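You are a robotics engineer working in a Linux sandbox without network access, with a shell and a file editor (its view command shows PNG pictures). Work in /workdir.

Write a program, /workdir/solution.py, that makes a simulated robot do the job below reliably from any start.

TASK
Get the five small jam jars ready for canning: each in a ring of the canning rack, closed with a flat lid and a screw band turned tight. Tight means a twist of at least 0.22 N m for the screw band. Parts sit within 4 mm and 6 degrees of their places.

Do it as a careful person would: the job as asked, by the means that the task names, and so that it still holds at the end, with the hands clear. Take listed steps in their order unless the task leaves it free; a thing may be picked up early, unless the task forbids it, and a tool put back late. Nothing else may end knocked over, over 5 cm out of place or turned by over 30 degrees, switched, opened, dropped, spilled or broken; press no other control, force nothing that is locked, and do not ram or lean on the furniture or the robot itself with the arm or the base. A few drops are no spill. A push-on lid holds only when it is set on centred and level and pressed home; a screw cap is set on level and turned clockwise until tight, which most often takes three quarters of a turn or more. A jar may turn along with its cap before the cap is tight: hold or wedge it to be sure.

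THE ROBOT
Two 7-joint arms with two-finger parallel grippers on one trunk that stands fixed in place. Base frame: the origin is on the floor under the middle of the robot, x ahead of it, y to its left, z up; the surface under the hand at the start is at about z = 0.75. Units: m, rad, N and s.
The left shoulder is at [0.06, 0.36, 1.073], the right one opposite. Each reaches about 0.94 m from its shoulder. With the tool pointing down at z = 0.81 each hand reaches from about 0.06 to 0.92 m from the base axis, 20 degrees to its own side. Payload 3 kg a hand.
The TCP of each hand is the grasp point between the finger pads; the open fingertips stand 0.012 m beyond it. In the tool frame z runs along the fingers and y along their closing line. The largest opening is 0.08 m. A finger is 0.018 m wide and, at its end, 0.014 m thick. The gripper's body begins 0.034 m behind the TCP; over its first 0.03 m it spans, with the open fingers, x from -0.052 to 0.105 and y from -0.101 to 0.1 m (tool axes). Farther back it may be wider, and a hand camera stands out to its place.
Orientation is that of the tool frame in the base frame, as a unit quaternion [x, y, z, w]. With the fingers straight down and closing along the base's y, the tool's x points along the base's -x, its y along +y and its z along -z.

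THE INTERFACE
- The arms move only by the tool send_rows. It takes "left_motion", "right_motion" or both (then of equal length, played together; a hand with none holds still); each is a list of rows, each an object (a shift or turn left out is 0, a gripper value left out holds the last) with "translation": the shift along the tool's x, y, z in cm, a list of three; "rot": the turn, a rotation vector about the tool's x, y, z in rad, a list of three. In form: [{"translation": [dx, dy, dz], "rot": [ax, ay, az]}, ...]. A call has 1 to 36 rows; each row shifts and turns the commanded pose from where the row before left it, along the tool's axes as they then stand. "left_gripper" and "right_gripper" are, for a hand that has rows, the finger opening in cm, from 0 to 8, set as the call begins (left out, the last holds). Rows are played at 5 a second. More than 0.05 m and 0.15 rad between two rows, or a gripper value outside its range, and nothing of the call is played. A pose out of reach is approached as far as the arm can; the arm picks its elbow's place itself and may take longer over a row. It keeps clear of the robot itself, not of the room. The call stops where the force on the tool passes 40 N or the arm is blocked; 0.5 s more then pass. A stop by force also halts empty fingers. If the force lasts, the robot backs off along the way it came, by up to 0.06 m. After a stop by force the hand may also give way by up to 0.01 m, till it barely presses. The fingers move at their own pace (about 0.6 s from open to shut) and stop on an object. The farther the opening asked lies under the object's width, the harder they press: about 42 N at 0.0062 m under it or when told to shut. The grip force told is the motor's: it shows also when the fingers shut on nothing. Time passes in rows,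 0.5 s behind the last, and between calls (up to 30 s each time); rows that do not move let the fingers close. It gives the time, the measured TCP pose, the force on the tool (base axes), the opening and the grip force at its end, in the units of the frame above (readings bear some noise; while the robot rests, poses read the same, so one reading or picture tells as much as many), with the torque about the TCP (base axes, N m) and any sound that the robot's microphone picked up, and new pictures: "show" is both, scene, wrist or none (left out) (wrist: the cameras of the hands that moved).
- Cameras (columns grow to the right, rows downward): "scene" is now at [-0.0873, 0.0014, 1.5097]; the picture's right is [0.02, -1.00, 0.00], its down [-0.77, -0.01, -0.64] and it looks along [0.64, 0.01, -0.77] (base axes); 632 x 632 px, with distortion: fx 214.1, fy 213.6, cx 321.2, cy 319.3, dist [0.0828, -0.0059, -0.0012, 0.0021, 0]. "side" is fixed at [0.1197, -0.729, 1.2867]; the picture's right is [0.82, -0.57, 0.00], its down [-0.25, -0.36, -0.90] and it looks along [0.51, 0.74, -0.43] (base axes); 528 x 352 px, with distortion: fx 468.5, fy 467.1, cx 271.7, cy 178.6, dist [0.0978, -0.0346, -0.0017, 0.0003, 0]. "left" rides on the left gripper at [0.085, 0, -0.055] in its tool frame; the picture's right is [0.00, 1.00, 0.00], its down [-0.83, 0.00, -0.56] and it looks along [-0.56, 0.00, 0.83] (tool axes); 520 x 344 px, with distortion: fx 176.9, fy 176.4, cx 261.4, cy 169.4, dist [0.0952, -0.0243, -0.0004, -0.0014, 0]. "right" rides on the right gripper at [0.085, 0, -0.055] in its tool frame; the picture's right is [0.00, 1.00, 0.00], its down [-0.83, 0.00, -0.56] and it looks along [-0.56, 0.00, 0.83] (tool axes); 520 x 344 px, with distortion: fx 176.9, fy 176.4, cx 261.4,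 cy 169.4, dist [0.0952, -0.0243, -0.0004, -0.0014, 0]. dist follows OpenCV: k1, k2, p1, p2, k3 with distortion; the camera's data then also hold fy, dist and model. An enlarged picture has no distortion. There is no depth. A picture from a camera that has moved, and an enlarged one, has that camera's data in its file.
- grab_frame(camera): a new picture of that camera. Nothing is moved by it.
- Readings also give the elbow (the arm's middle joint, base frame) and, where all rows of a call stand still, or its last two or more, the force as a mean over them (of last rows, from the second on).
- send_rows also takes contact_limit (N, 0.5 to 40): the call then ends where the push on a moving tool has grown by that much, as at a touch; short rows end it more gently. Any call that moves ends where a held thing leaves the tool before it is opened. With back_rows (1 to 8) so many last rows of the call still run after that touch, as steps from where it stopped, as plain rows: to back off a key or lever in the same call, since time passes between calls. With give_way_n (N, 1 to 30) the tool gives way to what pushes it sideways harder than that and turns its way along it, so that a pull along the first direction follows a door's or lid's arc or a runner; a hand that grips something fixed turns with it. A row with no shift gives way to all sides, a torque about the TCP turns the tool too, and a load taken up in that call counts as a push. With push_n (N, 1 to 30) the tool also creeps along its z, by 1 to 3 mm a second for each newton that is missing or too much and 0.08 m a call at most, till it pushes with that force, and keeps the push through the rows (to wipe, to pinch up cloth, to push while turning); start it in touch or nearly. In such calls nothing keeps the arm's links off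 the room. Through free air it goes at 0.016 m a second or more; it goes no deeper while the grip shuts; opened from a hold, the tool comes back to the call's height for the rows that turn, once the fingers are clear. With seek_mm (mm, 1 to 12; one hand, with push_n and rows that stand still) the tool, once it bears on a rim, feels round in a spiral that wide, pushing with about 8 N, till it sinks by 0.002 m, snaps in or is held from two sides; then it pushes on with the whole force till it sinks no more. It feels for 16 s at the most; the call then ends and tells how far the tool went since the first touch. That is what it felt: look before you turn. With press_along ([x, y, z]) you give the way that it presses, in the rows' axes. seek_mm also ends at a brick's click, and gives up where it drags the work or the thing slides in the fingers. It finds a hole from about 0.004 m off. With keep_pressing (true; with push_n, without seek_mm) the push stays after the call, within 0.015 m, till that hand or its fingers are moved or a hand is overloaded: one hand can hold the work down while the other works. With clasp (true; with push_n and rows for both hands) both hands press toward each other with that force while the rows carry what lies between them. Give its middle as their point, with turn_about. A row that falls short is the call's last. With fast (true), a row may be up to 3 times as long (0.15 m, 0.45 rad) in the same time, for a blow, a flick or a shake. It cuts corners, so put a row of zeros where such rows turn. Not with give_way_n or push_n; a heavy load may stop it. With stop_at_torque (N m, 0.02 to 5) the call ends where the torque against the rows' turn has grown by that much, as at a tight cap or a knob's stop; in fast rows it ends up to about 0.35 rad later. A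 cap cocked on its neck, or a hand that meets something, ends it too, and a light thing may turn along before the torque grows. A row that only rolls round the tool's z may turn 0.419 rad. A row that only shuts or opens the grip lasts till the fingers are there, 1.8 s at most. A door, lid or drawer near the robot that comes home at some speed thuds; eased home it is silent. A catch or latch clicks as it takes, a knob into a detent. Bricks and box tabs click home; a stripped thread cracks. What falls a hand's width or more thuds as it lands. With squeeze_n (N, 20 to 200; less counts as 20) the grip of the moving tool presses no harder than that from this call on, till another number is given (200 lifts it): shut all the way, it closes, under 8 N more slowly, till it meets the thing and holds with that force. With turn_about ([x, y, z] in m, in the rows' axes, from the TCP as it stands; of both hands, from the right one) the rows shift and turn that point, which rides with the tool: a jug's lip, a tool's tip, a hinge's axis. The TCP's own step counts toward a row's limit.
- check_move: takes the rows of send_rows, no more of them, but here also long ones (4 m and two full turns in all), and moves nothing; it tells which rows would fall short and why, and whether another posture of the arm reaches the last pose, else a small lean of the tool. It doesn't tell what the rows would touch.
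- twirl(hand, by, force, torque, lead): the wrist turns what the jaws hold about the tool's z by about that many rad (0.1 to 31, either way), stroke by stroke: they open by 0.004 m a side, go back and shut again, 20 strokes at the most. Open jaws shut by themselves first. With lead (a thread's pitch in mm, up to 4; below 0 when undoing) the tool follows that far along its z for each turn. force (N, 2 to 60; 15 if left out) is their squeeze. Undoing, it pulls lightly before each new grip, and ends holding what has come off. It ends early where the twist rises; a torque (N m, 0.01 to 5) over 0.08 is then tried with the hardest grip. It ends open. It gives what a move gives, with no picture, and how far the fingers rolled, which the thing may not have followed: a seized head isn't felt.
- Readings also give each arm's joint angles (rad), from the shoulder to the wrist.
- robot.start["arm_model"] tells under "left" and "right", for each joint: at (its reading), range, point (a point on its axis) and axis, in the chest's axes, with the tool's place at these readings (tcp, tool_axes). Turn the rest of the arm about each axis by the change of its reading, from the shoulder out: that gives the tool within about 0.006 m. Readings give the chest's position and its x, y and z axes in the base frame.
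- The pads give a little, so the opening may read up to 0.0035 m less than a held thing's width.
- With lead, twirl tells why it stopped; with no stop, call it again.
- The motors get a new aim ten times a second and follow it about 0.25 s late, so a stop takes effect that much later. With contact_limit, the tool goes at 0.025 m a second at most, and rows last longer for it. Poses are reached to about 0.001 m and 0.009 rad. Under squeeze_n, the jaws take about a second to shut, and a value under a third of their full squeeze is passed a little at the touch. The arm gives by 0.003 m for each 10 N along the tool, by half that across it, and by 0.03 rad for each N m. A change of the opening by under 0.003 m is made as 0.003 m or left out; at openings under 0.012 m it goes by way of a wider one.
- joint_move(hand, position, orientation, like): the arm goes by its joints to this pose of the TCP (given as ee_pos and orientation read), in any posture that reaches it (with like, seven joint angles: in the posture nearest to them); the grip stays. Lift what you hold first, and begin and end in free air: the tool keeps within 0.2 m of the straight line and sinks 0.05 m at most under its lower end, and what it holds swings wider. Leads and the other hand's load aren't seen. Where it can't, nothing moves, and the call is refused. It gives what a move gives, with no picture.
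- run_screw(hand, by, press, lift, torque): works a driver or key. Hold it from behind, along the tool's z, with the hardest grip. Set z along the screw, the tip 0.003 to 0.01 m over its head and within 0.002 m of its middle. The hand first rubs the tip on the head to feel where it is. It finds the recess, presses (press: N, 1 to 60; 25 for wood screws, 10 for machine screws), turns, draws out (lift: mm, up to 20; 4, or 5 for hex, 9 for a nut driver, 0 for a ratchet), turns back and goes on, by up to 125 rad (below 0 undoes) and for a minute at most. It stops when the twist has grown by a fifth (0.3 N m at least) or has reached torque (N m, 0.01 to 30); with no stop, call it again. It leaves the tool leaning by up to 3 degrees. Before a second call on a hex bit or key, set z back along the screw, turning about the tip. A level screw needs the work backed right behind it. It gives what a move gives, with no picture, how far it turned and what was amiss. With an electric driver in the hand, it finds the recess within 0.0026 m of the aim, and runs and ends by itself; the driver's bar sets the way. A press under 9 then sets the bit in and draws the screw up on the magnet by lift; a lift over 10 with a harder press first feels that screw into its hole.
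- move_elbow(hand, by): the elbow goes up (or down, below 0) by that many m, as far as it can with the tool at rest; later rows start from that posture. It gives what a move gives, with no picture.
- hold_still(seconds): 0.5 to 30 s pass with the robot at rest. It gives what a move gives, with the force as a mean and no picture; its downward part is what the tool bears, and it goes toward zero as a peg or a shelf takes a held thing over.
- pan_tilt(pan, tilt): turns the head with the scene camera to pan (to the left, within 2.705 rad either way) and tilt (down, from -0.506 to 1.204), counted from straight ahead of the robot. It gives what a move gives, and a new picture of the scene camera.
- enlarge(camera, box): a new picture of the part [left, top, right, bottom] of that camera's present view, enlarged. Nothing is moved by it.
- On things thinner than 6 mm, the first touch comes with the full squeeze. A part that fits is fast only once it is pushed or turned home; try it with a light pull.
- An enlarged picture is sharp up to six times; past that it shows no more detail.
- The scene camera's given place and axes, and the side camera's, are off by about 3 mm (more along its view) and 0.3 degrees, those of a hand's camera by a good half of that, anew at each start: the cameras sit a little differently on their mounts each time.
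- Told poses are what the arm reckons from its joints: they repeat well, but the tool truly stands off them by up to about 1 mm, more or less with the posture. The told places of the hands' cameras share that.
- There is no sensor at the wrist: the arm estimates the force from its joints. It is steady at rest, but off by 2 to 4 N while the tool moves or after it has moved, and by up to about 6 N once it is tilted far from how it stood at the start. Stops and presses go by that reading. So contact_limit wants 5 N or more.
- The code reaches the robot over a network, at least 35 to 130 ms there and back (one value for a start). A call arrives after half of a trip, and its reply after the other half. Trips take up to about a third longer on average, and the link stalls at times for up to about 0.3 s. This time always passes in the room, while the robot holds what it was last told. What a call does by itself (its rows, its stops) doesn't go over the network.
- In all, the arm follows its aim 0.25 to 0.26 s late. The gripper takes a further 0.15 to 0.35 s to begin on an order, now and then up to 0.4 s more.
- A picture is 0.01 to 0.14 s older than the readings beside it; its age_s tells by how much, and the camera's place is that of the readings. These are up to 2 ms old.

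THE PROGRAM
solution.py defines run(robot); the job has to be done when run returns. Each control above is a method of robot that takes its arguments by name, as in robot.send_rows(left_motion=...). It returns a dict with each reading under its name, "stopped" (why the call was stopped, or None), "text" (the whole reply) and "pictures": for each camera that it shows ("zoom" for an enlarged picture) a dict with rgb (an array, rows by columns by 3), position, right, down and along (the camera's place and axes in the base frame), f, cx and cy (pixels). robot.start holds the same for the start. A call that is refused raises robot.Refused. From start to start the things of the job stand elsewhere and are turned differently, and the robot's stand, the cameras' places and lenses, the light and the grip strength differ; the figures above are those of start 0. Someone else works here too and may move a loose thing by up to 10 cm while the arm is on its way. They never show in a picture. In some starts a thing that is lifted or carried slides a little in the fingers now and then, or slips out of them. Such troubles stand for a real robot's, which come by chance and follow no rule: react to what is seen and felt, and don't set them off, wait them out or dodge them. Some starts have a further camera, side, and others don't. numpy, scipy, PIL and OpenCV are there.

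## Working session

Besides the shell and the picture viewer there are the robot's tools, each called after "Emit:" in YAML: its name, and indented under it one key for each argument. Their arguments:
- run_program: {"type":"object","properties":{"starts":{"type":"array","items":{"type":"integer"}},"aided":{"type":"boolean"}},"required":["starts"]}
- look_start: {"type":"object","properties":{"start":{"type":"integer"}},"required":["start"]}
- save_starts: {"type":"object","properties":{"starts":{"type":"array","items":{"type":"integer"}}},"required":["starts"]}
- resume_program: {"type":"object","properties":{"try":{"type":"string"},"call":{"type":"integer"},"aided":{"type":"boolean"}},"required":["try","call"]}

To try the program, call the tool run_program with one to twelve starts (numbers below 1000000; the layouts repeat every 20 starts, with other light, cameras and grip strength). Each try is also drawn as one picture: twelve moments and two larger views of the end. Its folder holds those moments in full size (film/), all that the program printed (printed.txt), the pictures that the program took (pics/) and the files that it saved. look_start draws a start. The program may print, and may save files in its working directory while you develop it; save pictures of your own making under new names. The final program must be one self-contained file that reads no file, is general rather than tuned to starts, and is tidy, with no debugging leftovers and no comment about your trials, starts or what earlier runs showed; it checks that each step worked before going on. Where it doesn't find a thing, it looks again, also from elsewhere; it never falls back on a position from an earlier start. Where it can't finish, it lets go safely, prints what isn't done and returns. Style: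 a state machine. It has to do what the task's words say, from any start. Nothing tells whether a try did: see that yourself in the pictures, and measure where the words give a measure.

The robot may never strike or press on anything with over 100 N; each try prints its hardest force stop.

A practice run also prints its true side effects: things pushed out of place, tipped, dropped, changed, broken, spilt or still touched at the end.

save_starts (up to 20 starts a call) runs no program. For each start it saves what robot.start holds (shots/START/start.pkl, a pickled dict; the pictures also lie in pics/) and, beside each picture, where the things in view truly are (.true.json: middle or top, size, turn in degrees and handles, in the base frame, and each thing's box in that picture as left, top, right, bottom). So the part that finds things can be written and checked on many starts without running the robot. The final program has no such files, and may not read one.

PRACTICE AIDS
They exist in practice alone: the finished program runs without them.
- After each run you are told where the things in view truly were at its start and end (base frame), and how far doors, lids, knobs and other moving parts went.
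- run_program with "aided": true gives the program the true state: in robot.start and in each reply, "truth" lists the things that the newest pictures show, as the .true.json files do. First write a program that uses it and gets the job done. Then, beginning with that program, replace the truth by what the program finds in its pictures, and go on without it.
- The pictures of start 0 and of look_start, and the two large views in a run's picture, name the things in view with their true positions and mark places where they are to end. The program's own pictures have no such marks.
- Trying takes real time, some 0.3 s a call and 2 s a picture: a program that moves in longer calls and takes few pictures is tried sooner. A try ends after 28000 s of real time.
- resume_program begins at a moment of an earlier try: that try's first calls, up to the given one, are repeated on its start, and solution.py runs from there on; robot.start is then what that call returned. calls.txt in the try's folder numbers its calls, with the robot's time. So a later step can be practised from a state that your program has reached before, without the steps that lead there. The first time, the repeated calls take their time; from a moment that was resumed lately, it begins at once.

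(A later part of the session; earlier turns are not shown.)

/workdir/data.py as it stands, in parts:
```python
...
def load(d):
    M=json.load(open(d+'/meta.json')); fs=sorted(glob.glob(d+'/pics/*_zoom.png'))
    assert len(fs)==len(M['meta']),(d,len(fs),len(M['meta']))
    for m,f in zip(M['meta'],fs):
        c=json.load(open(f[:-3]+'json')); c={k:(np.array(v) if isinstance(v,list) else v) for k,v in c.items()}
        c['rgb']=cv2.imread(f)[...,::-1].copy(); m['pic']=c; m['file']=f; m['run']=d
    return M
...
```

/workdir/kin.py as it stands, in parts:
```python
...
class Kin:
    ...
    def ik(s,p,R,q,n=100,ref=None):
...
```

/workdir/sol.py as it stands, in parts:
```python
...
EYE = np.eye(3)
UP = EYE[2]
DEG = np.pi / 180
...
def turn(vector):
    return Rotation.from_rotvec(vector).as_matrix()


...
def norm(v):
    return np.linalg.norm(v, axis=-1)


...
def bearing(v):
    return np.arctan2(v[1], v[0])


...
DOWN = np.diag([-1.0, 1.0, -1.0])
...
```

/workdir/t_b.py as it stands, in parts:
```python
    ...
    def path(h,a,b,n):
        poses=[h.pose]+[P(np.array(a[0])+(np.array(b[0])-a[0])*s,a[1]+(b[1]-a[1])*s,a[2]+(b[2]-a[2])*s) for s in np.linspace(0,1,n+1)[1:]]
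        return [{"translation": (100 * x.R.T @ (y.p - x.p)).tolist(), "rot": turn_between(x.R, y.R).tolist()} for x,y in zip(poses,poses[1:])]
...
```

```bash
cd /workdir && cat > /tmp/a.py <<'E'
import sys; sys.path.insert(0,'/workdir')
from sol import *
from kin import *
import pickle,glob
st=pickle.load(open(sorted(glob.glob('shots/*/start.pkl'))[0],'rb'))
np.set_printoptions(precision=2,suppress=True)
for h,sg in (('right',-1),('left',1)):
    K=Kin(st,h); print(np.c_[K.lo,K.hi].T)
    for p in ([0.43,-0.22,0.77],[0.41,-0.05,0.83],[0.41,-0.05,0.9],[0.37,0.08,0.77]):
        p=np.array(p); sh=np.array([0.06,sg*0.36,1.073]); arm=p-sh; b=bearing(arm); out=norm(arm[:2])-0.5
        for t in (0,-16,-32,16):
            R=turn(b*UP)@turn(t*DEG*EYE[1])@DOWN
            like=np.array([-sg*b,3.2*out,0,2.3-3.5*out,0,1,0]); q,e=K.ik(p,R,like,ref=like); print(h,p,t,q,round(e,3))
E
python3 /tmp/a.py | head -38;  tail -n 4100 runs/018_start112/printed.txt | grep -A14 Traceback | tail -6 | cut -c1-200; grep -B6 -A12 "held thing left" runs/018_start116/printed.txt | grep -vE "^  fit.*q0.[0-3]" | cut -c1-140 | grep -E "^==|held thing|Trouble|survey|inhand|gripper=0" | head -40
```

```text
[[-2.86 -1.73 -2.86  0.1  -2.86 -0.58 -3.65]
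 [ 2.86  1.73  2.86  3.04  2.86  3.12  2.08]]
right [ 0.43 -0.22  0.77] 0 [ 0.36  0.32 -0.    2.7  -0.    0.13  0.  ] 0.0
right [ 0.43 -0.22  0.77] -16 [ 0.36  0.39 -0.    2.82  0.   -0.35  0.  ] 0.0
right [ 0.43 -0.22  0.77] -32 [ 0.36  0.56 -0.    2.88  0.   -0.58  0.  ] 0.104
right [ 0.43 -0.22  0.77] 16 [ 0.36  0.35 -0.    2.52  0.    0.55  0.  ] 0.0
right [ 0.41 -0.05  0.83] 0 [ 0.73  0.24 -0.    2.51 -0.    0.39  0.  ] 0.0
right [ 0.41 -0.05  0.83] -16 [ 0.73  0.25 -0.    2.66 -0.   -0.05  0.  ] 0.0
right [ 0.41 -0.05  0.83] -32 [ 0.73  0.36 -0.    2.75  0.   -0.53 -0.  ] 0.0
right [ 0.41 -0.05  0.83] 16 [ 0.72  0.32 -0.    2.3   0.    0.8   0.  ] 0.0
right [ 0.41 -0.05  0.9 ] 0 [ 0.72  0.06  0.    2.51 -0.    0.58  0.  ] 0.0
right [ 0.41 -0.05  0.9 ] -16 [ 0.72  0.02 -0.    2.69 -0.    0.16  0.  ] 0.0
right [ 0.41 -0.05  0.9 ] -32 [ 0.73  0.08 -0.    2.81  0.   -0.31 -0.  ] 0.0
right [ 0.41 -0.05  0.9 ] 16 [0.72 0.17 0.   2.29 0.   0.96 0.  ] 0.0
right [0.37 0.08 0.77] 0 [ 0.96  0.53 -0.    2.23 -0.    0.38  0.  ] 0.0
right [0.37 0.08 0.77] -16 [ 0.96  0.54 -0.    2.38  0.   -0.06  0.  ] 0.0
right [0.37 0.08 0.77] -32 [ 0.96  0.63 -0.    2.46  0.   -0.51  0.  ] 0.0
right [0.37 0.08 0.77] 16 [ 0.96  0.61 -0.    2.01  0.    0.8   0.  ] 0.0
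[[-2.86 -1.73 -2.86  0.1  -2.86 -0.58 -3.65]
 [ 2.86  1.73  2.86  3.04  2.86  3.12  2.08]]
left [ 0.43 -0.22  0.77] 0 [1.   0.85 0.   1.6  0.   0.69 0.  ] 0.0
left [ 0.43 -0.22  0.77] -16 [ 1.    0.79 -0.    1.83 -0.    0.24  0.  ] 0.0
left [ 0.43 -0.22  0.77] -32 [ 1.    0.82 -0.    1.95  0.   -0.19  0.  ] 0.0
left [ 0.43 -0.22  0.77] 16 [1.   1.01 0.   1.25 0.   1.16 0.  ] 0.0
left [ 0.41 -0.05  0.83] 0 [ 0.86  0.39  0.    2.26 -0.    0.5   0.  ] 0.0
left [ 0.41 -0.05  0.83] -16 [ 0.86  0.37 -0.    2.43 -0.    0.06  0.  ] 0.0
left [ 0.41 -0.05  0.83] -32 [ 0.86  0.44 -0.    2.53  0.   -0.39 -0.  ] 0.0
left [ 0.41 -0.05  0.83] 16 [0.86 0.48 0.   2.03 0.   0.91 0.  ] 0.0
left [ 0.41 -0.05  0.9 ] 0 [ 0.86  0.23  0.    2.26 -0.    0.65  0.  ] 0.0
left [ 0.41 -0.05  0.9 ] -16 [ 0.86  0.18 -0.    2.45 -0.    0.23  0.  ] 0.0
left [ 0.41 -0.05  0.9 ] -32 [ 0.87  0.22 -0.    2.58  0.   -0.22 -0.  ] 0.0
left [ 0.41 -0.05  0.9 ] 16 [0.86 0.35 0.   2.03 0.   1.05 0.  ] 0.0
left [0.37 0.08 0.77] 0 [ 0.73  0.35 -0.    2.63 -0.    0.17  0.  ] 0.0
left [0.37 0.08 0.77] -16 [ 0.74  0.41 -0.    2.75  0.   -0.3  -0.  ] 0.0
left [0.37 0.08 0.77] -32 [ 0.74  0.57 -0.    2.81  0.   -0.58  0.  ] 0.082
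left [0.37 0.08 0.77] 16 [0.73 0.39 0.   2.45 0.   0.59 0.  ] 0.0
    ~~~~~~~~~~~~~~~^^^^^^^^^^^^^^^^^
  File "solution.py", line 1273, in swing_over
    hand.swing_to(over)
    ~~~~~~~~~~~~~^^^^^^
  File "solution.py", line 882, in swing_to
    self.readings.update(self.robot.joint_move(hand=self.side, position=pose.p.tolist(), like=[float(q) for q in like],
    #1909 t3546 l n1 gripper=0.0 p[401.2,-47.4,826.6] F[-0.9, 0.5, 1.1] w54.1 q-0.5,-0.3 
    #1910 t3547 l n3  p[401.3,-47.1,851.1] F[-0.3, 0.3, -0.3] w43.9 q-0.6,-0.3 stopped in row 3 (left hand): the held thing left the tool; t
Trouble: the left hand did not get through: stopped in row 3 (left hand): the held thing left the tool; the commanded pose is now the measur
== recover #1910 t3547
Trouble: the closed jar has slipped out
== survey #1915 t3559
  survey pic283 rack[723.3,44.6] q0.33 racked3 O:(79,49 q0) B:(79,-43 q50) l:(55,-34 q53)
== inspect #1920 t3565
    #2225 t4153 r n1 gripper=0.0 p[381.1,-1.6,826.3] F[-1.8, -2.2, 4.4] w53.5 q0.1,-1.3 
    #2226 t4154 r n5  p[380.7,-2.,906.9] F[-0.1, -0.8, 1.7] w43.6 q0.1,-1.3 stopped in row 5 (right hand): the held thing left the tool; the
Trouble: the right hand did not get through: stopped in row 5 (right hand): the held thing left the tool; the commanded pose is now the meas
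== recover #2226 t4154
== survey #2230 t4159
  survey pic332 rack[723.3,44.5] q0.32 racked3 O:(49,16 q0) (34,-2 q0)
== inspect #2236 t4169
    #3675 t6869 r n1 gripper=0.0 p[381.7,0.7,825.7] F[-1.2, -0.7, 2.4] w53.5 q0.1,-1.3 
    #3676 t6870 r n5  p[381.6,0.6,914.8] F[-0.8, -1.0, -0.5] w24.4 q0.1,-1.3 stopped in row 5 (right hand): the held thing left the tool; th
Trouble: the right hand did not get through: stopped in row 5 (right hand): the held thing left the tool; the commanded pose is now the meas
== recover #3676 t6870
== survey #3680 t6875
  survey pic548 rack[724.2,45.7] q0.33 racked3 O:(46,2 q0) (49,16 q0)
== inspect #3686 t6885
    #4835 t9104 l n1 gripper=0.0 p[662.6,97.4,812.4] F[-0.9, -1.8, 0.1] w55.1 q-0.2,-0.1 
    #4837 t9107 l n15  p[622.9,83.6,856.7] F[-1.6, 0.7, 1.1] w0.0 q-0.2,-0.1 stopped in row 5 (left hand): the held thing left the tool; the
Trouble: the left hand did not get through: stopped in row 5 (left hand): the held thing left the tool; the commanded pose is now the measur
== recover #4837 t9107
== survey #4839 t9110
  survey pic723 rack[726.1,46.7] q0.26 racked3 O:(49,16 q0) B:(75,8 q38)
== inspect #4844 t9114
```

```bash
cd /workdir; ls; wc -l src/*; cat build.sh; cat dev.py
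```

```text
build.sh
collect.py
data.py
dev.py
dump.py
dump.txt
ed.py
faults.py
fit0.py
kin.py
lg.sh
lib0.py
mont.py
ov.py
pics
pk.py
runs
shots
slips.py
sol.py
solution.py
src
src_v1
src_v2
start0
sv.py
svs.py
t1.py
t2.py
t3.py
t4.py
t5.py
t6.py
t7.py
t_a.py
t_b.py
tc1.py
tc2.py
tj1.py
tj2.py
tr.sh
tr1.py
ts1.py
ts2.py
tv1.py
tv2.py
tv3.py
tv4.py
tv5.py
tv6.py
tv7.py
v
vis.py
  145 src/a_head.py
  217 src/b_vision.py
  236 src/c_survey.py
  113 src/d_close.py
  212 src/e_hand.py
  585 src/f_job.py
 1508 total
#!/bin/sh
cd /workdir && cat src/[a-y]_*.py > sol.py && cat sol.py $1 > solution.py


# ---- development only
import pickle as _pk, time as _time, traceback as _tb
np.set_printoptions(precision=1, suppress=True, linewidth=220)
_D = dict(truth=None, n=0, pic=-1, fits=[], t=0, count={}, state='')
def _mm(v): return np.array2string(np.array(v) * 1000, precision=1, separator=',').replace(' ', '')
class _Spy:
    def __init__(s, robot): s._r = robot; s.start = robot.start; s.Refused = robot.Refused
    def __getattr__(s, name):
        def call(**kw):
            _D['n'] += 1
            r = getattr(s._r, name)(**kw)
            if r.get('truth'): _D['truth'] = r['truth']
            if 'time_s' in r: _D['t'] = r['time_s']
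            if name == 'enlarge': _D['pic'] += 1
            snd = [l[:90] for l in r['text'].split('\n') if 'sound' in l.lower() or 'heard' in l.lower() or 'out of reach' in l]
            snd += [f'{k}={r[k]}' for k in r if k not in s.start and k not in ('truth', 'stopped', 'text', 'pictures') and 'allow a turn' not in k and 'mean force' not in k]
            if name == 'hold_still': print(f"    #{_D['n']} still Tl{r['left_torque'][2]} Tr{r['right_torque'][2]} Fr{r['right_contact_force']} w{r['right_gripper_width']*1000:.1f} g{r['right_gripper_force']}", *snd)
            if name == 'joint_move': print(f"    #{_D['n']} t{r['time_s']:.0f} joint_move {kw['hand']} p{_mm(r[kw['hand']+'_ee_pos'])} q{r[kw['hand']+'_joint angles'][2]:.1f}", r['stopped'] or '', *snd)
            if name == 'send_rows':
                for h in ('left', 'right'):
                    if h + '_motion' in kw:
                        o = ' '.join(f"{k.split('_')[-1] if 'gripper' in k else k}={v:.1f}" for k, v in kw.items() if not k.endswith('motion') and k != 'turn_about')
                        st = (r['stopped'] or '').replace('the force on the tool changed by as much as was asked', 'TOUCH').replace("; the commanded pose now lies on the row's line", '')
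                        print(f"    #{_D['n']} t{r['time_s']:.0f} {h[0]} n{len(kw[h+'_motion'])} {o} p{_mm(r[h+'_ee_pos'])} F{r[h+'_contact_force']} w{r[h+'_gripper_width']*1000:.1f} q{r[h+'_joint angles'][2]:.1f},{r[h+'_joint angles'][6]:.1f}", st, *snd)
            return r
        return call
def _wrap_state(name):
    f = getattr(Job, name)
    def g(self):
        print(f"== {name} #{_D['n']} t{_D['t']:.0f}"); _D['state'] = name; _D['count'][name] = _D['count'].get(name, 0) + 1
        try: return f(self)
        except Exception as e:
            if not isinstance(e, Trouble): print(_tb.format_exc())
            raise
    setattr(Job, name, g)
for _n in ('survey', 'inspect', 'fetch_jar', 'take_lid', 'put_lid', 'check_lid', 'take_band', 'hand_over', 'put_band', 'screw', 'tighten', 'rack', 'finish', 'search', 'recover', 'turn_over'):
    if hasattr(Job, _n): _wrap_state(_n)
_fits = View.fits
_keys = dict(jar_mouth=('jar', .037), jar_side=('jar', .037), jar_neck=('jar', .037), closed_side=('jar', .037), lidded_top=('jar', .037), closed_top=('band', .070), lid_top=('lid', .002), band_top=('band', .0075), rack_plate=('rack', .012), band_bottom=('band', .0075), lid_bottom=('lid', .002))
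def _fits2(self, outline, guesses, span, freedom, keep):
    rs = _fits(self, outline, guesses, span, freedom, keep); r = best(rs); nm = outline.__name__
    if self.rgb.shape[1] < 1000 and nm in _keys and _D['state'] != 'search':
        key, h = _keys[nm]; e = ''
        tt = [t for t in _D['truth'] or [] if key in t['name']]
        if tt:
            t = min(tt, key=lambda t: norm(r.point(h) - t['centre'])); e = f"err {_mm(r.point(h) - t['centre'])} tt{t['tilt']}"
        print(f"  fit pic{_D['pic']} {nm} q{r.quality:.2f} p{_mm(r.p)} tilt{r.tilt / DEG:.1f} {e}")
        _D['fits'].append(dict(pic=_D['pic'], eye=self.eye, name=nm, guess=(guesses[0].p, guesses[0].R), res=(r.p, r.R, r.quality), truth=_D['truth']))
    return rs
View.fits = _fits2
def _things(self): return [f"{n}:" + ' '.join(f"({x.pose.p[0]*100:.0f},{x.pose.p[1]*100:.0f} q{x.pose.quality*100:.0f})" for x in self.all(p)) for n, p in (('C', CLOSED_JAR), ('L', LIDDED_JAR), ('O', OPEN_JAR), ('B', BAND), ('l', LID)) if self.all(p)]
_add = Survey.add
def _add2(self, view):
    _add(self, view); print(f"  add pic{_D['pic']}", *_things(self)); _D['fits'].append(dict(pic=_D['pic'], name='add', eye=view.eye, truth=_D['truth']))
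Survey.add = _add2
_sv = Survey.__init__
def _survey(self, *a, **k):
    _sv(self, *a, **k)
    print(f"  survey pic{_D['pic']} rack{_mm(self.rack.p[:2])} q{self.rack.quality:.2f} racked{len(self.racked)}", *_things(self))
    _D['fits'].append(dict(pic=_D['pic'], name='survey', truth=_D['truth']))
Survey.__init__ = _survey
_plan = Job.plan
def _plan2(self, hands, part, *a, **k):
    p = _plan(self, hands, part, *a, **k); print(f"  plan {part.name} {p.hand.side} tilt{p.tilt/DEG:.0f} roll{p.hand.roll(p.pose)/DEG:.0f} cost{p.cost:.2f} stretch{p.hand.stretch(p.pose):.3f}"); return p
Job.plan = _plan2
_ih = Job.measure_load
def _ih2(self, hand, *a, **k):
    b = hand.load.in_hand; _ih(self, hand, *a, **k); c = hand.load.in_hand
    print(f"  inhand {hand.load.grip.name} p{_mm(c.p)} was{_mm(b.p)} tilt{(c.axis - b.axis) / DEG}")
Job.measure_load = _ih2
_cal = Job.calibrate
def _cal2(self, hand):
    new = hand.camera_error is None; _cal(self, hand)
    if new: print('  calib', hand.side, _mm(hand.camera_error))
Job.calibrate = _cal2
MAX_TROUBLES = 8
def run(robot):
    t0 = _time.time()
    try: Job(_Spy(robot)).run()
    except Exception: print(_tb.format_exc())
    _pk.dump(_D['fits'], open('fits.pkl', 'wb'))
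    print('end', _D['n'], _D['t'], round(_time.time() - t0)); print('\n' * 4000)
```

```bash
cd /workdir; cat src/a_head.py src/e_hand.py
```

```text
"""Closes five jam jars with lid and screw band and stands them in the canning rack.

Each jar is brought to a free spot on the table, gets its lid and band there, is tightened
between both hands and then goes into the farthest free ring.  The head camera finds the
things, the hand cameras measure them.  Units are m, rad, N and s in the base frame.
"""
import itertools
from dataclasses import dataclass, replace

import cv2
import numpy as np
from scipy.spatial.transform import Rotation

# The workplace.  A part's own frame lies in the middle of its underside, z along its axis.
TABLE = 0.75
BOARD = TABLE + 0.012
LID_STAND = BOARD + 0.017
JARS = 5
JAR_RADIUS, JAR_HEIGHT, CLOSED_HEIGHT = 0.028, 0.074, 0.0775
THREAD_PITCH = 0.005
LID_RADIUS, LID_HEIGHT, LID_SEAT = 0.024, 0.004, 0.072
BAND_RADIUS, BAND_HEIGHT, BAND_SEAT = 0.0275, 0.015, 0.0625
RACK_RADIUS, RACK_FLOOR, RING_TOP, RING_CIRCLE = 0.112, 0.003, 0.025, 0.074

EYE = np.eye(3)
UP = EYE[2]
DEG = np.pi / 180


# ---------------------------------------------------------------- geometry

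def turn(vector):
    return Rotation.from_rotvec(vector).as_matrix()


def turn_between(R0, R1):
    """The rotation vector that takes R0 to R1, in R0's axes."""
    return Rotation.from_matrix(R0.T @ R1).as_rotvec()


def norm(v):
    return np.linalg.norm(v, axis=-1)


def unit(v):
    return v / (norm(v)[..., None] + 1e-12)


def level(angle):
    return np.array([np.cos(angle), np.sin(angle), 0.0])


def bearing(v):
    return np.arctan2(v[1], v[0])


def at_height(p, z):
    return np.array([p[0], p[1], z])


def swing(a, b):
    """The shortest rotation that takes direction a to direction b."""
    axis = np.cross(a, b)
    return turn(unit(axis) * np.arctan2(norm(axis), a @ b))


def ramp(x, low, high):
    return np.clip((x - low) / (high - low), 0, 1)


def steps(count, whole=2 * np.pi):
    return np.arange(count) * whole / count


@dataclass(eq=False)
class Pose:
    p: np.ndarray
    R: np.ndarray
    quality: float = 0.0

    @property
    def axis(self):
        return self.R[:, 2]

    @property
    def tilt(self):
        return np.arccos(np.clip(self.axis[2], -1, 1))

    @property
    def lies(self):
        return self.tilt > 45 * DEG

    def point(self, height):
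        return self.p + height * self.axis

    def moved(self, shift):
        return Pose(self.p + shift, self.R, self.quality)

    def then(self, other):
        return Pose(self.p + self.R @ other.p, self.R @ other.R, other.quality)

    def inverse(self):
        return Pose(-self.R.T @ self.p, self.R.T, self.quality)

    def upright(self):
        return Pose(self.p, swing(self.axis, UP) @ self.R, self.quality)


@dataclass(frozen=True)
class Part:
    """A kind of part and how it is taken: the TCP's height over its underside, the width read, the opening."""
    name: str
    radius: float
    height: float
    grip_height: float
    width: float
    opening: float


OPEN_JAR = Part("open jar", JAR_RADIUS, JAR_HEIGHT, 0.050, 0.0555, 0.074)
LIDDED_JAR = replace(OPEN_JAR, name="jar with a lid", height=LID_SEAT + LID_HEIGHT)
CLOSED_JAR = replace(OPEN_JAR, name="closed jar", height=CLOSED_HEIGHT)
JAR_BY_BAND = replace(CLOSED_JAR, grip_height=0.076, width=0.0538, opening=0.068)
JAR_KINDS = (CLOSED_JAR, LIDDED_JAR, OPEN_JAR)
LID = Part("lid", LID_RADIUS, LID_HEIGHT, 0.011, 0.047, 0.062)
FLAT_LID = replace(LID, grip_height=0.0125)
BAND = Part("band", BAND_RADIUS, BAND_HEIGHT, BAND_HEIGHT, 0.0538, 0.066)


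@dataclass(eq=False)
class Thing:
    """A part on the table.  Of a jar that does not stand, the survey knows only the middle."""
    part: Part
    pose: Pose
    stands: bool = True

    @property
    def middle(self):
        return self.pose.point(self.part.height / 2)

    def bounds(self):
        """The radius and the top of an upright cylinder that holds it."""
        if not self.stands:
            return 0.046, self.middle[2] + 0.05
        return self.part.radius, self.pose.p[2] + self.part.height + self.part.radius * np.sin(self.pose.tilt)


# ---------------------------------------------------------------- the hands

DOWN = np.diag([-1.0, 1.0, -1.0])
FINGERTIP = 0.012
MAX_OPENING = 0.08
MAX_STRETCH = 0.71      # from the shoulder to the wrist
EASY_STRETCH = 0.68
MAX_ROLL = 135 * DEG    # of the last joint, from the middle of its range
GIVE = 0.0003           # m for each N along the tool


class Trouble(Exception):
    """A step did not work out.  The job goes on from a new survey."""


def hand_points(opening):
    """Points on the outside of the fingers, the gripper's body, its camera and the wrist."""
    product = itertools.product
    fingers = [(x, side * (opening / 2 + out), z) for x, side in product((-0.01, 0.01), (-1, 1))
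               for out, z in ((0, FINGERTIP), (0.014, FINGERTIP), (0.021, -0.01), (0.027, -0.03))]
    body = product((-0.032, 0, 0.032), np.linspace(-0.101, 0.101, 9), (-0.034, -0.09))
    back = product((-0.052,), (-0.04, 0, 0.04), (-0.04, -0.064))
    camera = product((0.06, 0.085, 0.105), (-0.02, 0.02), (-0.034, -0.075))
    wrist = [circle(radius, z, 12)[:, :3] for radius, z in ((0.055, -0.13), (0.06, -0.17), (0.075, -0.22))]
    return np.vstack([fingers, list(body), list(back), list(camera)] + wrist)


def points_down(tool):
    return tool.axis[2] < -0.7


def grip_in_part(height, spin, tilt):
    """The tool in a round part's frame.  A tilt above 0 raises the camera."""
    return Pose(height * UP, turn(spin * UP) @ turn(tilt * EYE[1]) @ DOWN)


class Hand:
    """One arm with its gripper and camera."""

    def __init__(self, robot, side, readings):
        self.robot, self.side, self.readings = robot, side, readings
        self.sign = 1 if side == "left" else -1
        self.shoulder = np.array([0.06, self.sign * 0.36, 1.073])
        self.home = Pose(np.array([0.32, self.sign * 0.58, 1.0]), DOWN)
        picture = robot.start["pictures"][side]
        self.lens = {key: picture[key] for key in ("f", "cx", "cy")}
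        self.picture_size = np.array(picture["rgb"].shape[1::-1])
        axes = np.transpose([picture["right"], picture["down"], picture["along"]])
        self.camera = self.pose.inverse().then(Pose(np.array(picture["position"]), axes))
        self.camera_error = self.load = None

    def reading(self, name):
        return self.readings[f"{self.side}_{name}"]

    @property
    def pose(self):
        return Pose(np.array(self.reading("ee_pos")), Rotation.from_quat(self.reading("orientation")).as_matrix())

    @property
    def opening(self):
        return self.reading("gripper_width")

    @property
    def loaded(self):
        """Whether shut fingers still have a part between them."""
        return self.opening > 0.04

    @property
    def parked(self):
        return norm(self.pose.p - self.home.p) < 0.02

    @property
    def wound_up(self):
        """Turns of the tool carry the elbow round to the side, where the arm reaches less."""
        return abs(self.reading("joint angles")[2]) > 0.8

    def middle_yaw(self, p):
        return bearing(p - self.shoulder) - self.sign * 45 * DEG

    def roll(self, pose):
        """How far the last joint stands from the middle of its range, counter-clockwise from above."""
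        yaw = bearing(-(swing(pose.axis, -UP) @ pose.R)[:, 0])
        return (yaw - self.middle_yaw(pose.p) + np.pi) % (2 * np.pi) - np.pi

    def upright(self, p, roll):
        return Pose(p, turn((self.middle_yaw(p) + roll) * UP) @ DOWN)

    def stretch(self, pose):
        arm = pose.point(-0.207) - self.shoulder
        along = arm @ pose.axis
        return np.hypot(along, norm(arm - along * pose.axis) - 0.088)

    def within_reach(self, pose):
        """The pose, drawn toward the shoulder as far as needed."""
        while self.stretch(pose) > EASY_STRETCH:
            pose = pose.moved(0.01 * unit(self.shoulder - pose.point(-0.207)))
        return pose

    def way(self, start, goal, step=0.045, turn_step=0.135):
        """Poses along a straight line.  A tool that points down turns the way that its last joint allows."""
        shift, whole = goal.p - start.p, turn_between(start.R, goal.R)
        steep = not (points_down(start) and points_down(goal))
        yaws = [self.middle_yaw(pose.p) + self.roll(pose) for pose in (start, goal)]
        angle = norm(whole) if steep else abs(yaws[1] - yaws[0]) + np.arccos(np.clip(start.axis @ goal.axis, -1, 1))

        def turned(share):
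            if steep:
                return start.R @ turn(share * whole)
            axis = unit(start.axis + share * (goal.axis - start.axis))
            return swing(-UP, axis) @ turn((yaws[0] + share * (yaws[1] - yaws[0])) * UP) @ DOWN

        count = int(max(norm(shift) / step, angle / turn_step)) + 1
        shares = (np.arange(count) + 0.5) / count if count > 1 else []
        return [Pose(start.p + share * shift, turned(share)) for share in [*shares, 1.0]]

    def rows(self, goals, **pace):
        poses = [self.pose]
        for goal in goals:
            poses += self.way(poses[-1], goal, **pace)
        return [{"translation": (100 * a.R.T @ (b.p - a.p)).tolist(), "rot": turn_between(a.R, b.R).tolist()}
                for a, b in zip(poses, poses[1:])]

    def send(self, rows, opening=None, **options):
        """Plays rows and tells why they were stopped, if they were."""
        if opening is not None:
            options[f"{self.side}_gripper"] = 100 * min(opening, MAX_OPENING)
        for first in range(0, len(rows), 36):
            self.readings.update(self.robot.send_rows(**{f"{self.side}_motion": rows[first:first + 36]}, **options))
            if self.readings["stopped"]:
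                break
        return self.readings["stopped"]

    def move(self, *goals, opening=None, **pace):
        stopped = self.send(self.rows(goals, **pace), opening)
        if stopped or norm(self.pose.p - goals[-1].p) > 0.012 or norm(turn_between(self.pose.R, goals[-1].R)) > 5 * DEG:
            raise Trouble(f"the {self.side} hand did not get through: {stopped}")

    def settle(self, goal, tolerance=0.0007):
        for _ in range(3):
            if norm(self.pose.p - goal.p) < tolerance and norm(turn_between(self.pose.R, goal.R)) < 0.6 * DEG:
                return
            self.move(goal)

    def feel(self, goal, slack, force=7, step=0.004):
        """Goes to the goal slowly and gives the way that is left.  A touch farther off than the slack is tried again."""
        for _ in range(3):
            before = self.pose.p
            stopped = self.send(self.rows([goal], step=step), contact_limit=force)
            if not stopped or norm(self.pose.p - goal.p) < slack or norm(self.pose.p - before) < 0.002:
                break
        return norm(self.pose.p - goal.p)

    def spin(self, angle, step=0.4):
        """Turns the tool about its own axis, counter-clockwise from above."""
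        count = int(abs(angle) / step) + 1
        self.send([{"rot": [0, 0, -angle / count]}] * count)

    def grip(self, opening):
        self.send([{}], opening)

    def holds(self, part):
        return abs(self.opening - part.width) < 0.0035

    def swing_to(self, pose):
        """Goes to a pose in free air by the joints, into the posture with the elbow on top."""
        arm = pose.p - self.shoulder
        out = norm(arm[:2]) - 0.5
        like = [-self.sign * bearing(arm), 3.2 * out, 0, 2.3 - 3.5 * out, 0, 1, self.sign * self.roll(pose) - np.pi / 4]
        self.readings.update(self.robot.joint_move(hand=self.side, position=pose.p.tolist(), like=[float(q) for q in like],
                                                   orientation=Rotation.from_matrix(pose.R).as_quat().tolist()))
        if self.readings["stopped"]:
            raise Trouble(f"the {self.side} arm was stopped: {self.readings['stopped']}")

    def look(self, points, margin):
        """An enlarged picture that holds these points, each with this margin around it."""
        camera = self.pose.then(self.camera)
        d = (np.atleast_2d(points) - camera.p) @ camera.R
        slope, half = d[:, :2] / d[:, 2:], margin * norm(d)[:, None] / d[:, 2:] ** 2
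        low, high = self.lens["f"] * (slope - half).min(axis=0), self.lens["f"] * (slope + half).max(axis=0)
        size = self.picture_size * np.clip(max((high - low) / self.picture_size), 0.2, 1)
        corner = np.clip([self.lens["cx"], self.lens["cy"]] + (low + high - size) / 2, 0, self.picture_size - size)
        box = [int(v) for v in (*corner, *(corner + size))]
        picture = self.robot.enlarge(camera=self.side, box=box)["pictures"]["zoom"]
        return View(picture, 0.0 if self.camera_error is None else -self.pose.R @ self.camera_error)


# ---------------------------------------------------------------- room for the hands

class Room:
    """The things on the table as upright cylinders."""

    def __init__(self, survey, apart_from=None):
        self.survey = survey
        cylinders = [(*survey.rack.p[:2], RACK_RADIUS, BOARD + RING_TOP)]
        cylinders += [(*p[:2], JAR_RADIUS, p[2] + CLOSED_HEIGHT) for p in survey.racked]
        cylinders += [(*p[:2], 0.036, LID_STAND) for p in survey.lid_stands
                      if apart_from is None or not any_near(apart_from.middle, [p], 0.03)]
        cylinders += [(*thing.middle[:2], *thing.bounds()) for thing in survey.things if thing is not apart_from]
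        self.x, self.y, self.radius, self.top = np.transpose(cylinders)

    def clearance(self, pose, points):
        """The least gap from these points of the tool to anything.

        Sideways gaps count less, as the survey knows places less well than heights; gaps to
        the table count more, as fingertips have to come close to it.
        """
        points = points @ pose.R.T + pose.p
        beside = np.hypot(points[:, :1] - self.x, points[:, 1:2] - self.y) - self.radius - 0.006
        board = np.maximum(self.survey.off_board(points) - 0.006, 4 * (points[:, 2] - BOARD))
        return min(np.maximum(beside, 2 * (points[:, 2:] - self.top)).min(), board.min(), 4 * (points[:, 2].min() - TABLE))
```

```bash
cd /workdir; sed -n 1,300p src/f_job.py
```

```text
# ---------------------------------------------------------------- the job

@dataclass(eq=False)
class Load:
    """What a hand holds, how it sits there, and the hand's pose at which it may be let go."""
    thing: Thing
    grip: Part
    in_hand: Pose
    refuge: Pose

    @property
    def tilt(self):
        return np.arctan2(self.in_hand.axis[0], -self.in_hand.axis[2])

    def points(self):
        """Points on its outside, with room for it to slide down in the fingers."""
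        rims = np.vstack([circle(self.grip.radius, z, 12)[:, :3] for z in (-0.012, self.grip.height)])
        return rims @ self.in_hand.R.T + self.in_hand.p


@dataclass(eq=False)
class Plan:
    hand: Hand
    grip: Part
    pose: Pose
    tilt: float
    cost: float


LOOK_BACK = 0.07        # from a part's top back along the tool to the TCP, when looking at it
OVER_ALL = 0.865        # an empty hand travels with all of it above this
SWING_HEIGHT = 0.94     # of the TCP, for a move by the joints
OVERLAP = -0.008        # a gap at which the margins around things are used up
FRONT = 0.49            # nearer than this the table is for working on
GRIP_TILTS = np.array([0, 8, -8, 16, -16, 24, -24, 32]) * DEG
LYING_TILTS = np.array([60, 65, 70, -90, -110]) * DEG   # the last two can only move a lying jar, not stand it up
SCREW_PUSH = 10
TWIST = 0.33            # aimed at; the task asks for 0.22
MAX_TROUBLES = 25
MAX_SEARCHES = 3


class Job:
    """The state machine.  Each state does one step, checks it and names the next state."""

    def __init__(self, robot):
        self.robot = robot
        self.readings = dict(robot.start)
        self.left, self.right = (Hand(robot, side, self.readings) for side in ("left", "right"))
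        self.hands = (self.left, self.right)
        self.seen = self.head_lens = self.jar = None
        self.misses = []
        self.troubles = self.searches = self.jars_done = 0

    def run(self):
        state = self.survey
        while state is not None and self.troubles < MAX_TROUBLES + 3:
            try:
                state = state()
            except Exception as trouble:
                self.note(trouble)
                state = self.recover
        if self.jars_done == JARS:
            print("All five jars stand closed in the rack.")
        else:
            print(f"Not done: {JARS - self.jars_done} of the jars are not closed and in the rack.")

    def note(self, trouble):
        print("Trouble:", trouble)
        self.troubles += 1

    # ------------------------------------------------------------ states

    def survey(self):
        """Looks over the table with the head camera."""
        for hand in self.hands:
            self.park(hand)
        if self.head_lens is None:
            self.head_lens = self.robot.pan_tilt(pan=0.0, tilt=0.8)["pictures"]["scene"]
        f, cx, cy = (self.head_lens[key] for key in ("f", "cx", "cy"))
        boxes = [[int(v) for v in (cx + f * u, cy - f * 0.27, cx + f * (u + 0.6), cy + f * 0.33)] for u in (-0.8, -0.3, 0.2)]
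        pictures = [self.robot.enlarge(camera="scene", box=box)["pictures"]["zoom"] for box in boxes]
        seen = Survey(View(stitch(pictures)), self.seen)
        if seen.rack.quality < 0.15:
            raise Trouble("the rack does not show")
        first, self.seen = self.seen is None, seen
        return self.choose_jar if first else self.inspect

    def inspect(self):
        """Sees from close by which rings hold a closed jar that stands all the way down."""
        view = self.look_at(self.left, self.seen.rack.p, 0.125)
        seated = [place for place in ring_places(self.seen.rack) if stands_in_ring(view, place)]
        self.seen.things = [thing for thing in self.seen.things if not any_near(thing.middle, seated, 0.035)]
        self.seen.things += [Thing(CLOSED_JAR, Pose(p, EYE)) for p in self.seen.racked if not any_near(p, seated, 0.01)]
        self.seen.racked, self.jars_done = seated, len(seated)
        return self.finish if self.jars_done == JARS else self.choose_jar

    def choose_jar(self):
        """A jar that is begun comes first, then one that is in the way."""
        self.jar = self.choose(JAR_KINDS, lambda jar: JAR_KINDS.index(jar.part) + norm((jar.middle - [0.4, 0, 0])[:2]))
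        return self.search if self.jar is None else self.fetch_jar

    def fetch_jar(self):
        """Stands the jar upright on a free spot in front of the board."""
        if not (self.jar.stands and self.good_work_spot(self.jar.pose.p)):
            plan = self.approach(self.hands, self.jar)
            self.take(plan, self.jar)
            self.set_down(plan.hand, self.work_spot(plan.hand))
            if not self.jar.stands:
                return self.survey
        self.calibrate(self.right)
        self.see_jar(self.right, (-45, 45, -125)[self.missed(self.jar.middle) % 3] * DEG)
        return {OPEN_JAR: self.take_lid, LIDDED_JAR: self.check_lid, CLOSED_JAR: self.screw}[self.jar.part]

    def take_lid(self):
        lid = self.choose([LID], lambda lid: -lid.middle[1])
        if lid is None:
            return self.search
        self.take(self.approach(self.hands if lid.middle[1] > 0.1 else [self.right], lid), lid)
        return self.put_lid if self.right.load else self.hand_over

    def put_lid(self):
        hand = self.right
        self.hover(hand, lid_top, hand.roll(hand.pose))
        seat = self.holding_at(hand, self.jar.pose.point(LID_SEAT))
        hand.move(seat.moved(0.006 * UP), step=0.02)
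        hand.settle(seat.moved(0.006 * UP))
        hand.move(seat.moved(0.001 * UP), step=0.002)
        self.release(hand)
        self.jar.part = LIDDED_JAR
        return self.check_lid

    def check_lid(self):
        """A lid that sits askew is taken off and put on again."""
        hand = self.right
        self.travel(hand, hand.upright(self.jar.pose.point(JAR_HEIGHT + 0.05), hand.roll(hand.pose)), LID.opening)
        view = hand.look(self.jar.pose.point(JAR_HEIGHT), 0.05)
        lid = Thing(LID, find_near(view, lid_top, self.jar.pose.moved(LID_SEAT * UP), 0.018))
        if lid.pose.quality < SEEN:
            raise Trouble("the lid is not on the jar")
        neck = find_neck(view, self.jar)
        if neck.quality > 0.55:
            self.note_jar(neck)
        if lid.pose.tilt < 4.5 * DEG and any_near(lid.middle, [self.jar.pose.p], 0.003):
            return self.take_band
        self.note("the lid sits askew")
        self.take(self.plan([hand], LID, lid.pose, self.room(self.jar), [0.0], hand.roll(hand.pose)), lid)
        self.jar.part = OPEN_JAR
        return self.put_lid

    def take_band(self):
        band = self.choose([BAND], lambda band: band.middle[0] - 0.3 * band.middle[1])
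        if band is None:
            return self.search
        plan = self.approach(self.hands if band.middle[1] > 0.1 else [self.right], band)
        self.take(plan, band)
        return self.put_band if self.right.load and not plan.tilt else self.hand_over

    def hand_over(self):
        """Lays a lid or band down where the right hand can take it straight from above."""
        hand = self.right if self.right.load else self.left
        part = hand.load.thing.part
        self.set_down(hand, self.free_spot(hand))
        return self.take_lid if part == LID else self.take_band

    def put_band(self):
        hand = self.right
        self.hover(hand, band_top, MAX_ROLL)
        seat = self.holding_at(hand, self.jar.pose.point(BAND_SEAT))
        above = seat.moved((LID_SEAT + LID_HEIGHT + 0.003 - BAND_SEAT) * UP)
        hand.move(above, step=0.02)
        hand.settle(above)
        if hand.feel(seat, 0.01, 6, 0.002) > 0.0115:
            raise Trouble("the band does not go over the lid")
        self.jar.part = CLOSED_JAR
        self.stroke(hand, 2 * MAX_ROLL)
        return self.screw

    def screw(self):
        """Runs the band down until it sinks no more and takes the jar along."""
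        hand = self.right
        for _ in range(5):
            band = self.see_band(hand, MAX_ROLL)
            angle = max(0, band.p[2] - TABLE - BAND_SEAT) * 2 * np.pi / THREAD_PITCH + 60 * DEG
            self.close_on(hand, BAND, Thing(BAND, band), hand.upright(band.point(BAND.grip_height), MAX_ROLL))
            self.stroke(hand, min(angle, 2 * MAX_ROLL))
            if angle < 2 * MAX_ROLL:
                return self.tighten
        raise Trouble("the band does not run down")

    def tighten(self):
        """Lifts the jar by its band, holds it with the left hand and twists."""
        top, side = self.right, self.left
        roll = 125 * DEG - top.middle_yaw(self.jar.pose.p)
        self.see_band(top, roll)
        spot = self.jar.pose.p
        hold = self.side_hold(spot)
        ready = Pose(hold.point(-0.14), hold.R)
        self.travel(side, ready, MAX_OPENING)
        self.close_on(top, JAR_BY_BAND, self.jar, top.upright(self.jar.pose.point(JAR_BY_BAND.grip_height), roll))
        self.seen.things.remove(self.jar)
        top.move(top.pose.moved((hold.p[2] - 0.027 - TABLE) * UP), step=0.025)
        self.check_hold(top)
        try:
            side.move(Pose(hold.point(-0.045), hold.R))
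            if side.feel(hold, 0.003, 10, 0.005) > 0.003:
                raise Trouble("the left hand met the jar")
            tight = self.twist(top, side)
        finally:
            side.grip(MAX_OPENING)
            side.move(ready)
        self.set_down(top, spot)
        if not tight:
            raise Trouble("the band is not tight")
        return self.rack

    def rack(self):
        """Stands the closed jar in the farthest free ring."""
        free = [p for p in ring_places(self.seen.rack) if not any_near(p, self.seen.racked, 0.03)]
        goal = max(free, key=lambda p: p[0] - self.missed(p))
        into = self.plan(self.hands, JAR_BY_BAND, Pose(goal, EYE), self.room(self.jar))
        hand = into.hand
        self.calibrate(hand)
        place = min(ring_places(self.see_rack(hand)), key=lambda p: norm(p - goal))
        into = self.plan([hand], JAR_BY_BAND, Pose(place, EYE), self.room(self.jar))
        self.take(self.approach([hand], self.jar, JAR_BY_BAND, [into.tilt], hand.roll(into.pose)), self.jar)
        self.carry(hand, into.pose.moved((RING_TOP + 0.008) * UP))
        self.measure_load(hand, hand.look([hand.pose.p, place], 0.045), closed_top)
        seat = self.holding_at(hand, place)
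        hand.move(seat.moved((RING_TOP + 0.001) * UP))
        hand.settle(seat.moved((RING_TOP + 0.001) * UP))
        if hand.feel(seat.moved(-0.004 * UP), 0.008) > 0.012:
            raise Trouble("the jar does not go into its ring")
        self.release(hand)
        hand.move(Pose(hand.pose.point(-0.04), hand.pose.R))
        self.misses = []
        return self.survey

    def search(self):
        """Looks for what the head camera does not show, with the hand cameras over the table."""
        self.searches += 1
        if self.searches > MAX_SEARCHES:
            return self.finish
        self.seen.things = [thing for thing in self.seen.things if self.missed(thing.middle) < 3]
        self.misses = []
        for hand in self.hands:
            for x, y in ((0.47, 0.42), (0.76, 0.42), (0.76, 0.05), (0.47, 0.05)):
                self.seen.add(self.look_at(hand, np.array([x, hand.sign * y, TABLE]), 0.15))
        return self.choose_jar

    def recover(self):
        """Frees both hands.  What they still hold goes back to where it came from."""
        for hand in sorted(self.hands, key=lambda hand: hand.load is not None):
            if hand.load is not None and hand.loaded:
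                try:
                    self.carry(hand, hand.load.refuge.moved(0.02 * UP))
                except Trouble as trouble:
                    self.note(trouble)
                hand.feel(hand.pose.moved(-0.15 * UP), 0)
            hand.load = None
            if not hand.parked:
                hand.grip(hand.opening + 0.018)
                hand.send(hand.rows([Pose(hand.pose.point(-0.05), hand.pose.R)]))
        return self.survey if self.troubles < MAX_TROUBLES else self.finish

    def finish(self):
        for hand in self.hands:
            self.park(hand)

    # ------------------------------------------------------------ choosing

    def room(self, apart_from=None):
        return Room(self.seen, apart_from)

    def missed(self, p):
        """How often a step has failed at this place."""
        return sum(any_near(p, [miss], 0.04) for miss in self.misses)

    def choose(self, parts, cost):
        """The cheapest thing of these kinds.  One in front comes sooner, one where steps have failed later."""
        things = [thing for thing in self.seen.all(*parts) if self.missed(thing.middle) < 3]
        return min(things, key=lambda t: cost(t) + self.missed(t.middle) - 0.8 * (t.middle[0] < FRONT), default=None)

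    def side_hold(self, spot):
        """The left hand's pose for holding a jar that has been lifted off this spot."""
        return Pose(at_height(spot, TABLE + 0.118), turn(-95 * DEG * UP) @ turn(-85 * DEG * EYE[1]) @ DOWN)

    def elbow_room(self, spot, apart_from=None):
        return min((norm((t.middle - spot)[:2]) - 0.11 for t in self.seen.things if t is not apart_from), default=1.0)

    def work_room(self, spot):
        hold, points, room = self.side_hold(spot), hand_points(MAX_OPENING), self.room(self.jar)
        return min(self.elbow_room(spot, self.jar), self.seen.off_board(spot) - JAR_RADIUS,
                   *(room.clearance(Pose(hold.point(back), hold.R), points) for back in np.linspace(0, -0.14, 5)))

    def good_work_spot(self, p):
        return 0.36 < p[0] < 0.45 and -0.19 < p[1] < 0.11 and self.work_room(at_height(p, TABLE)) > 0
```

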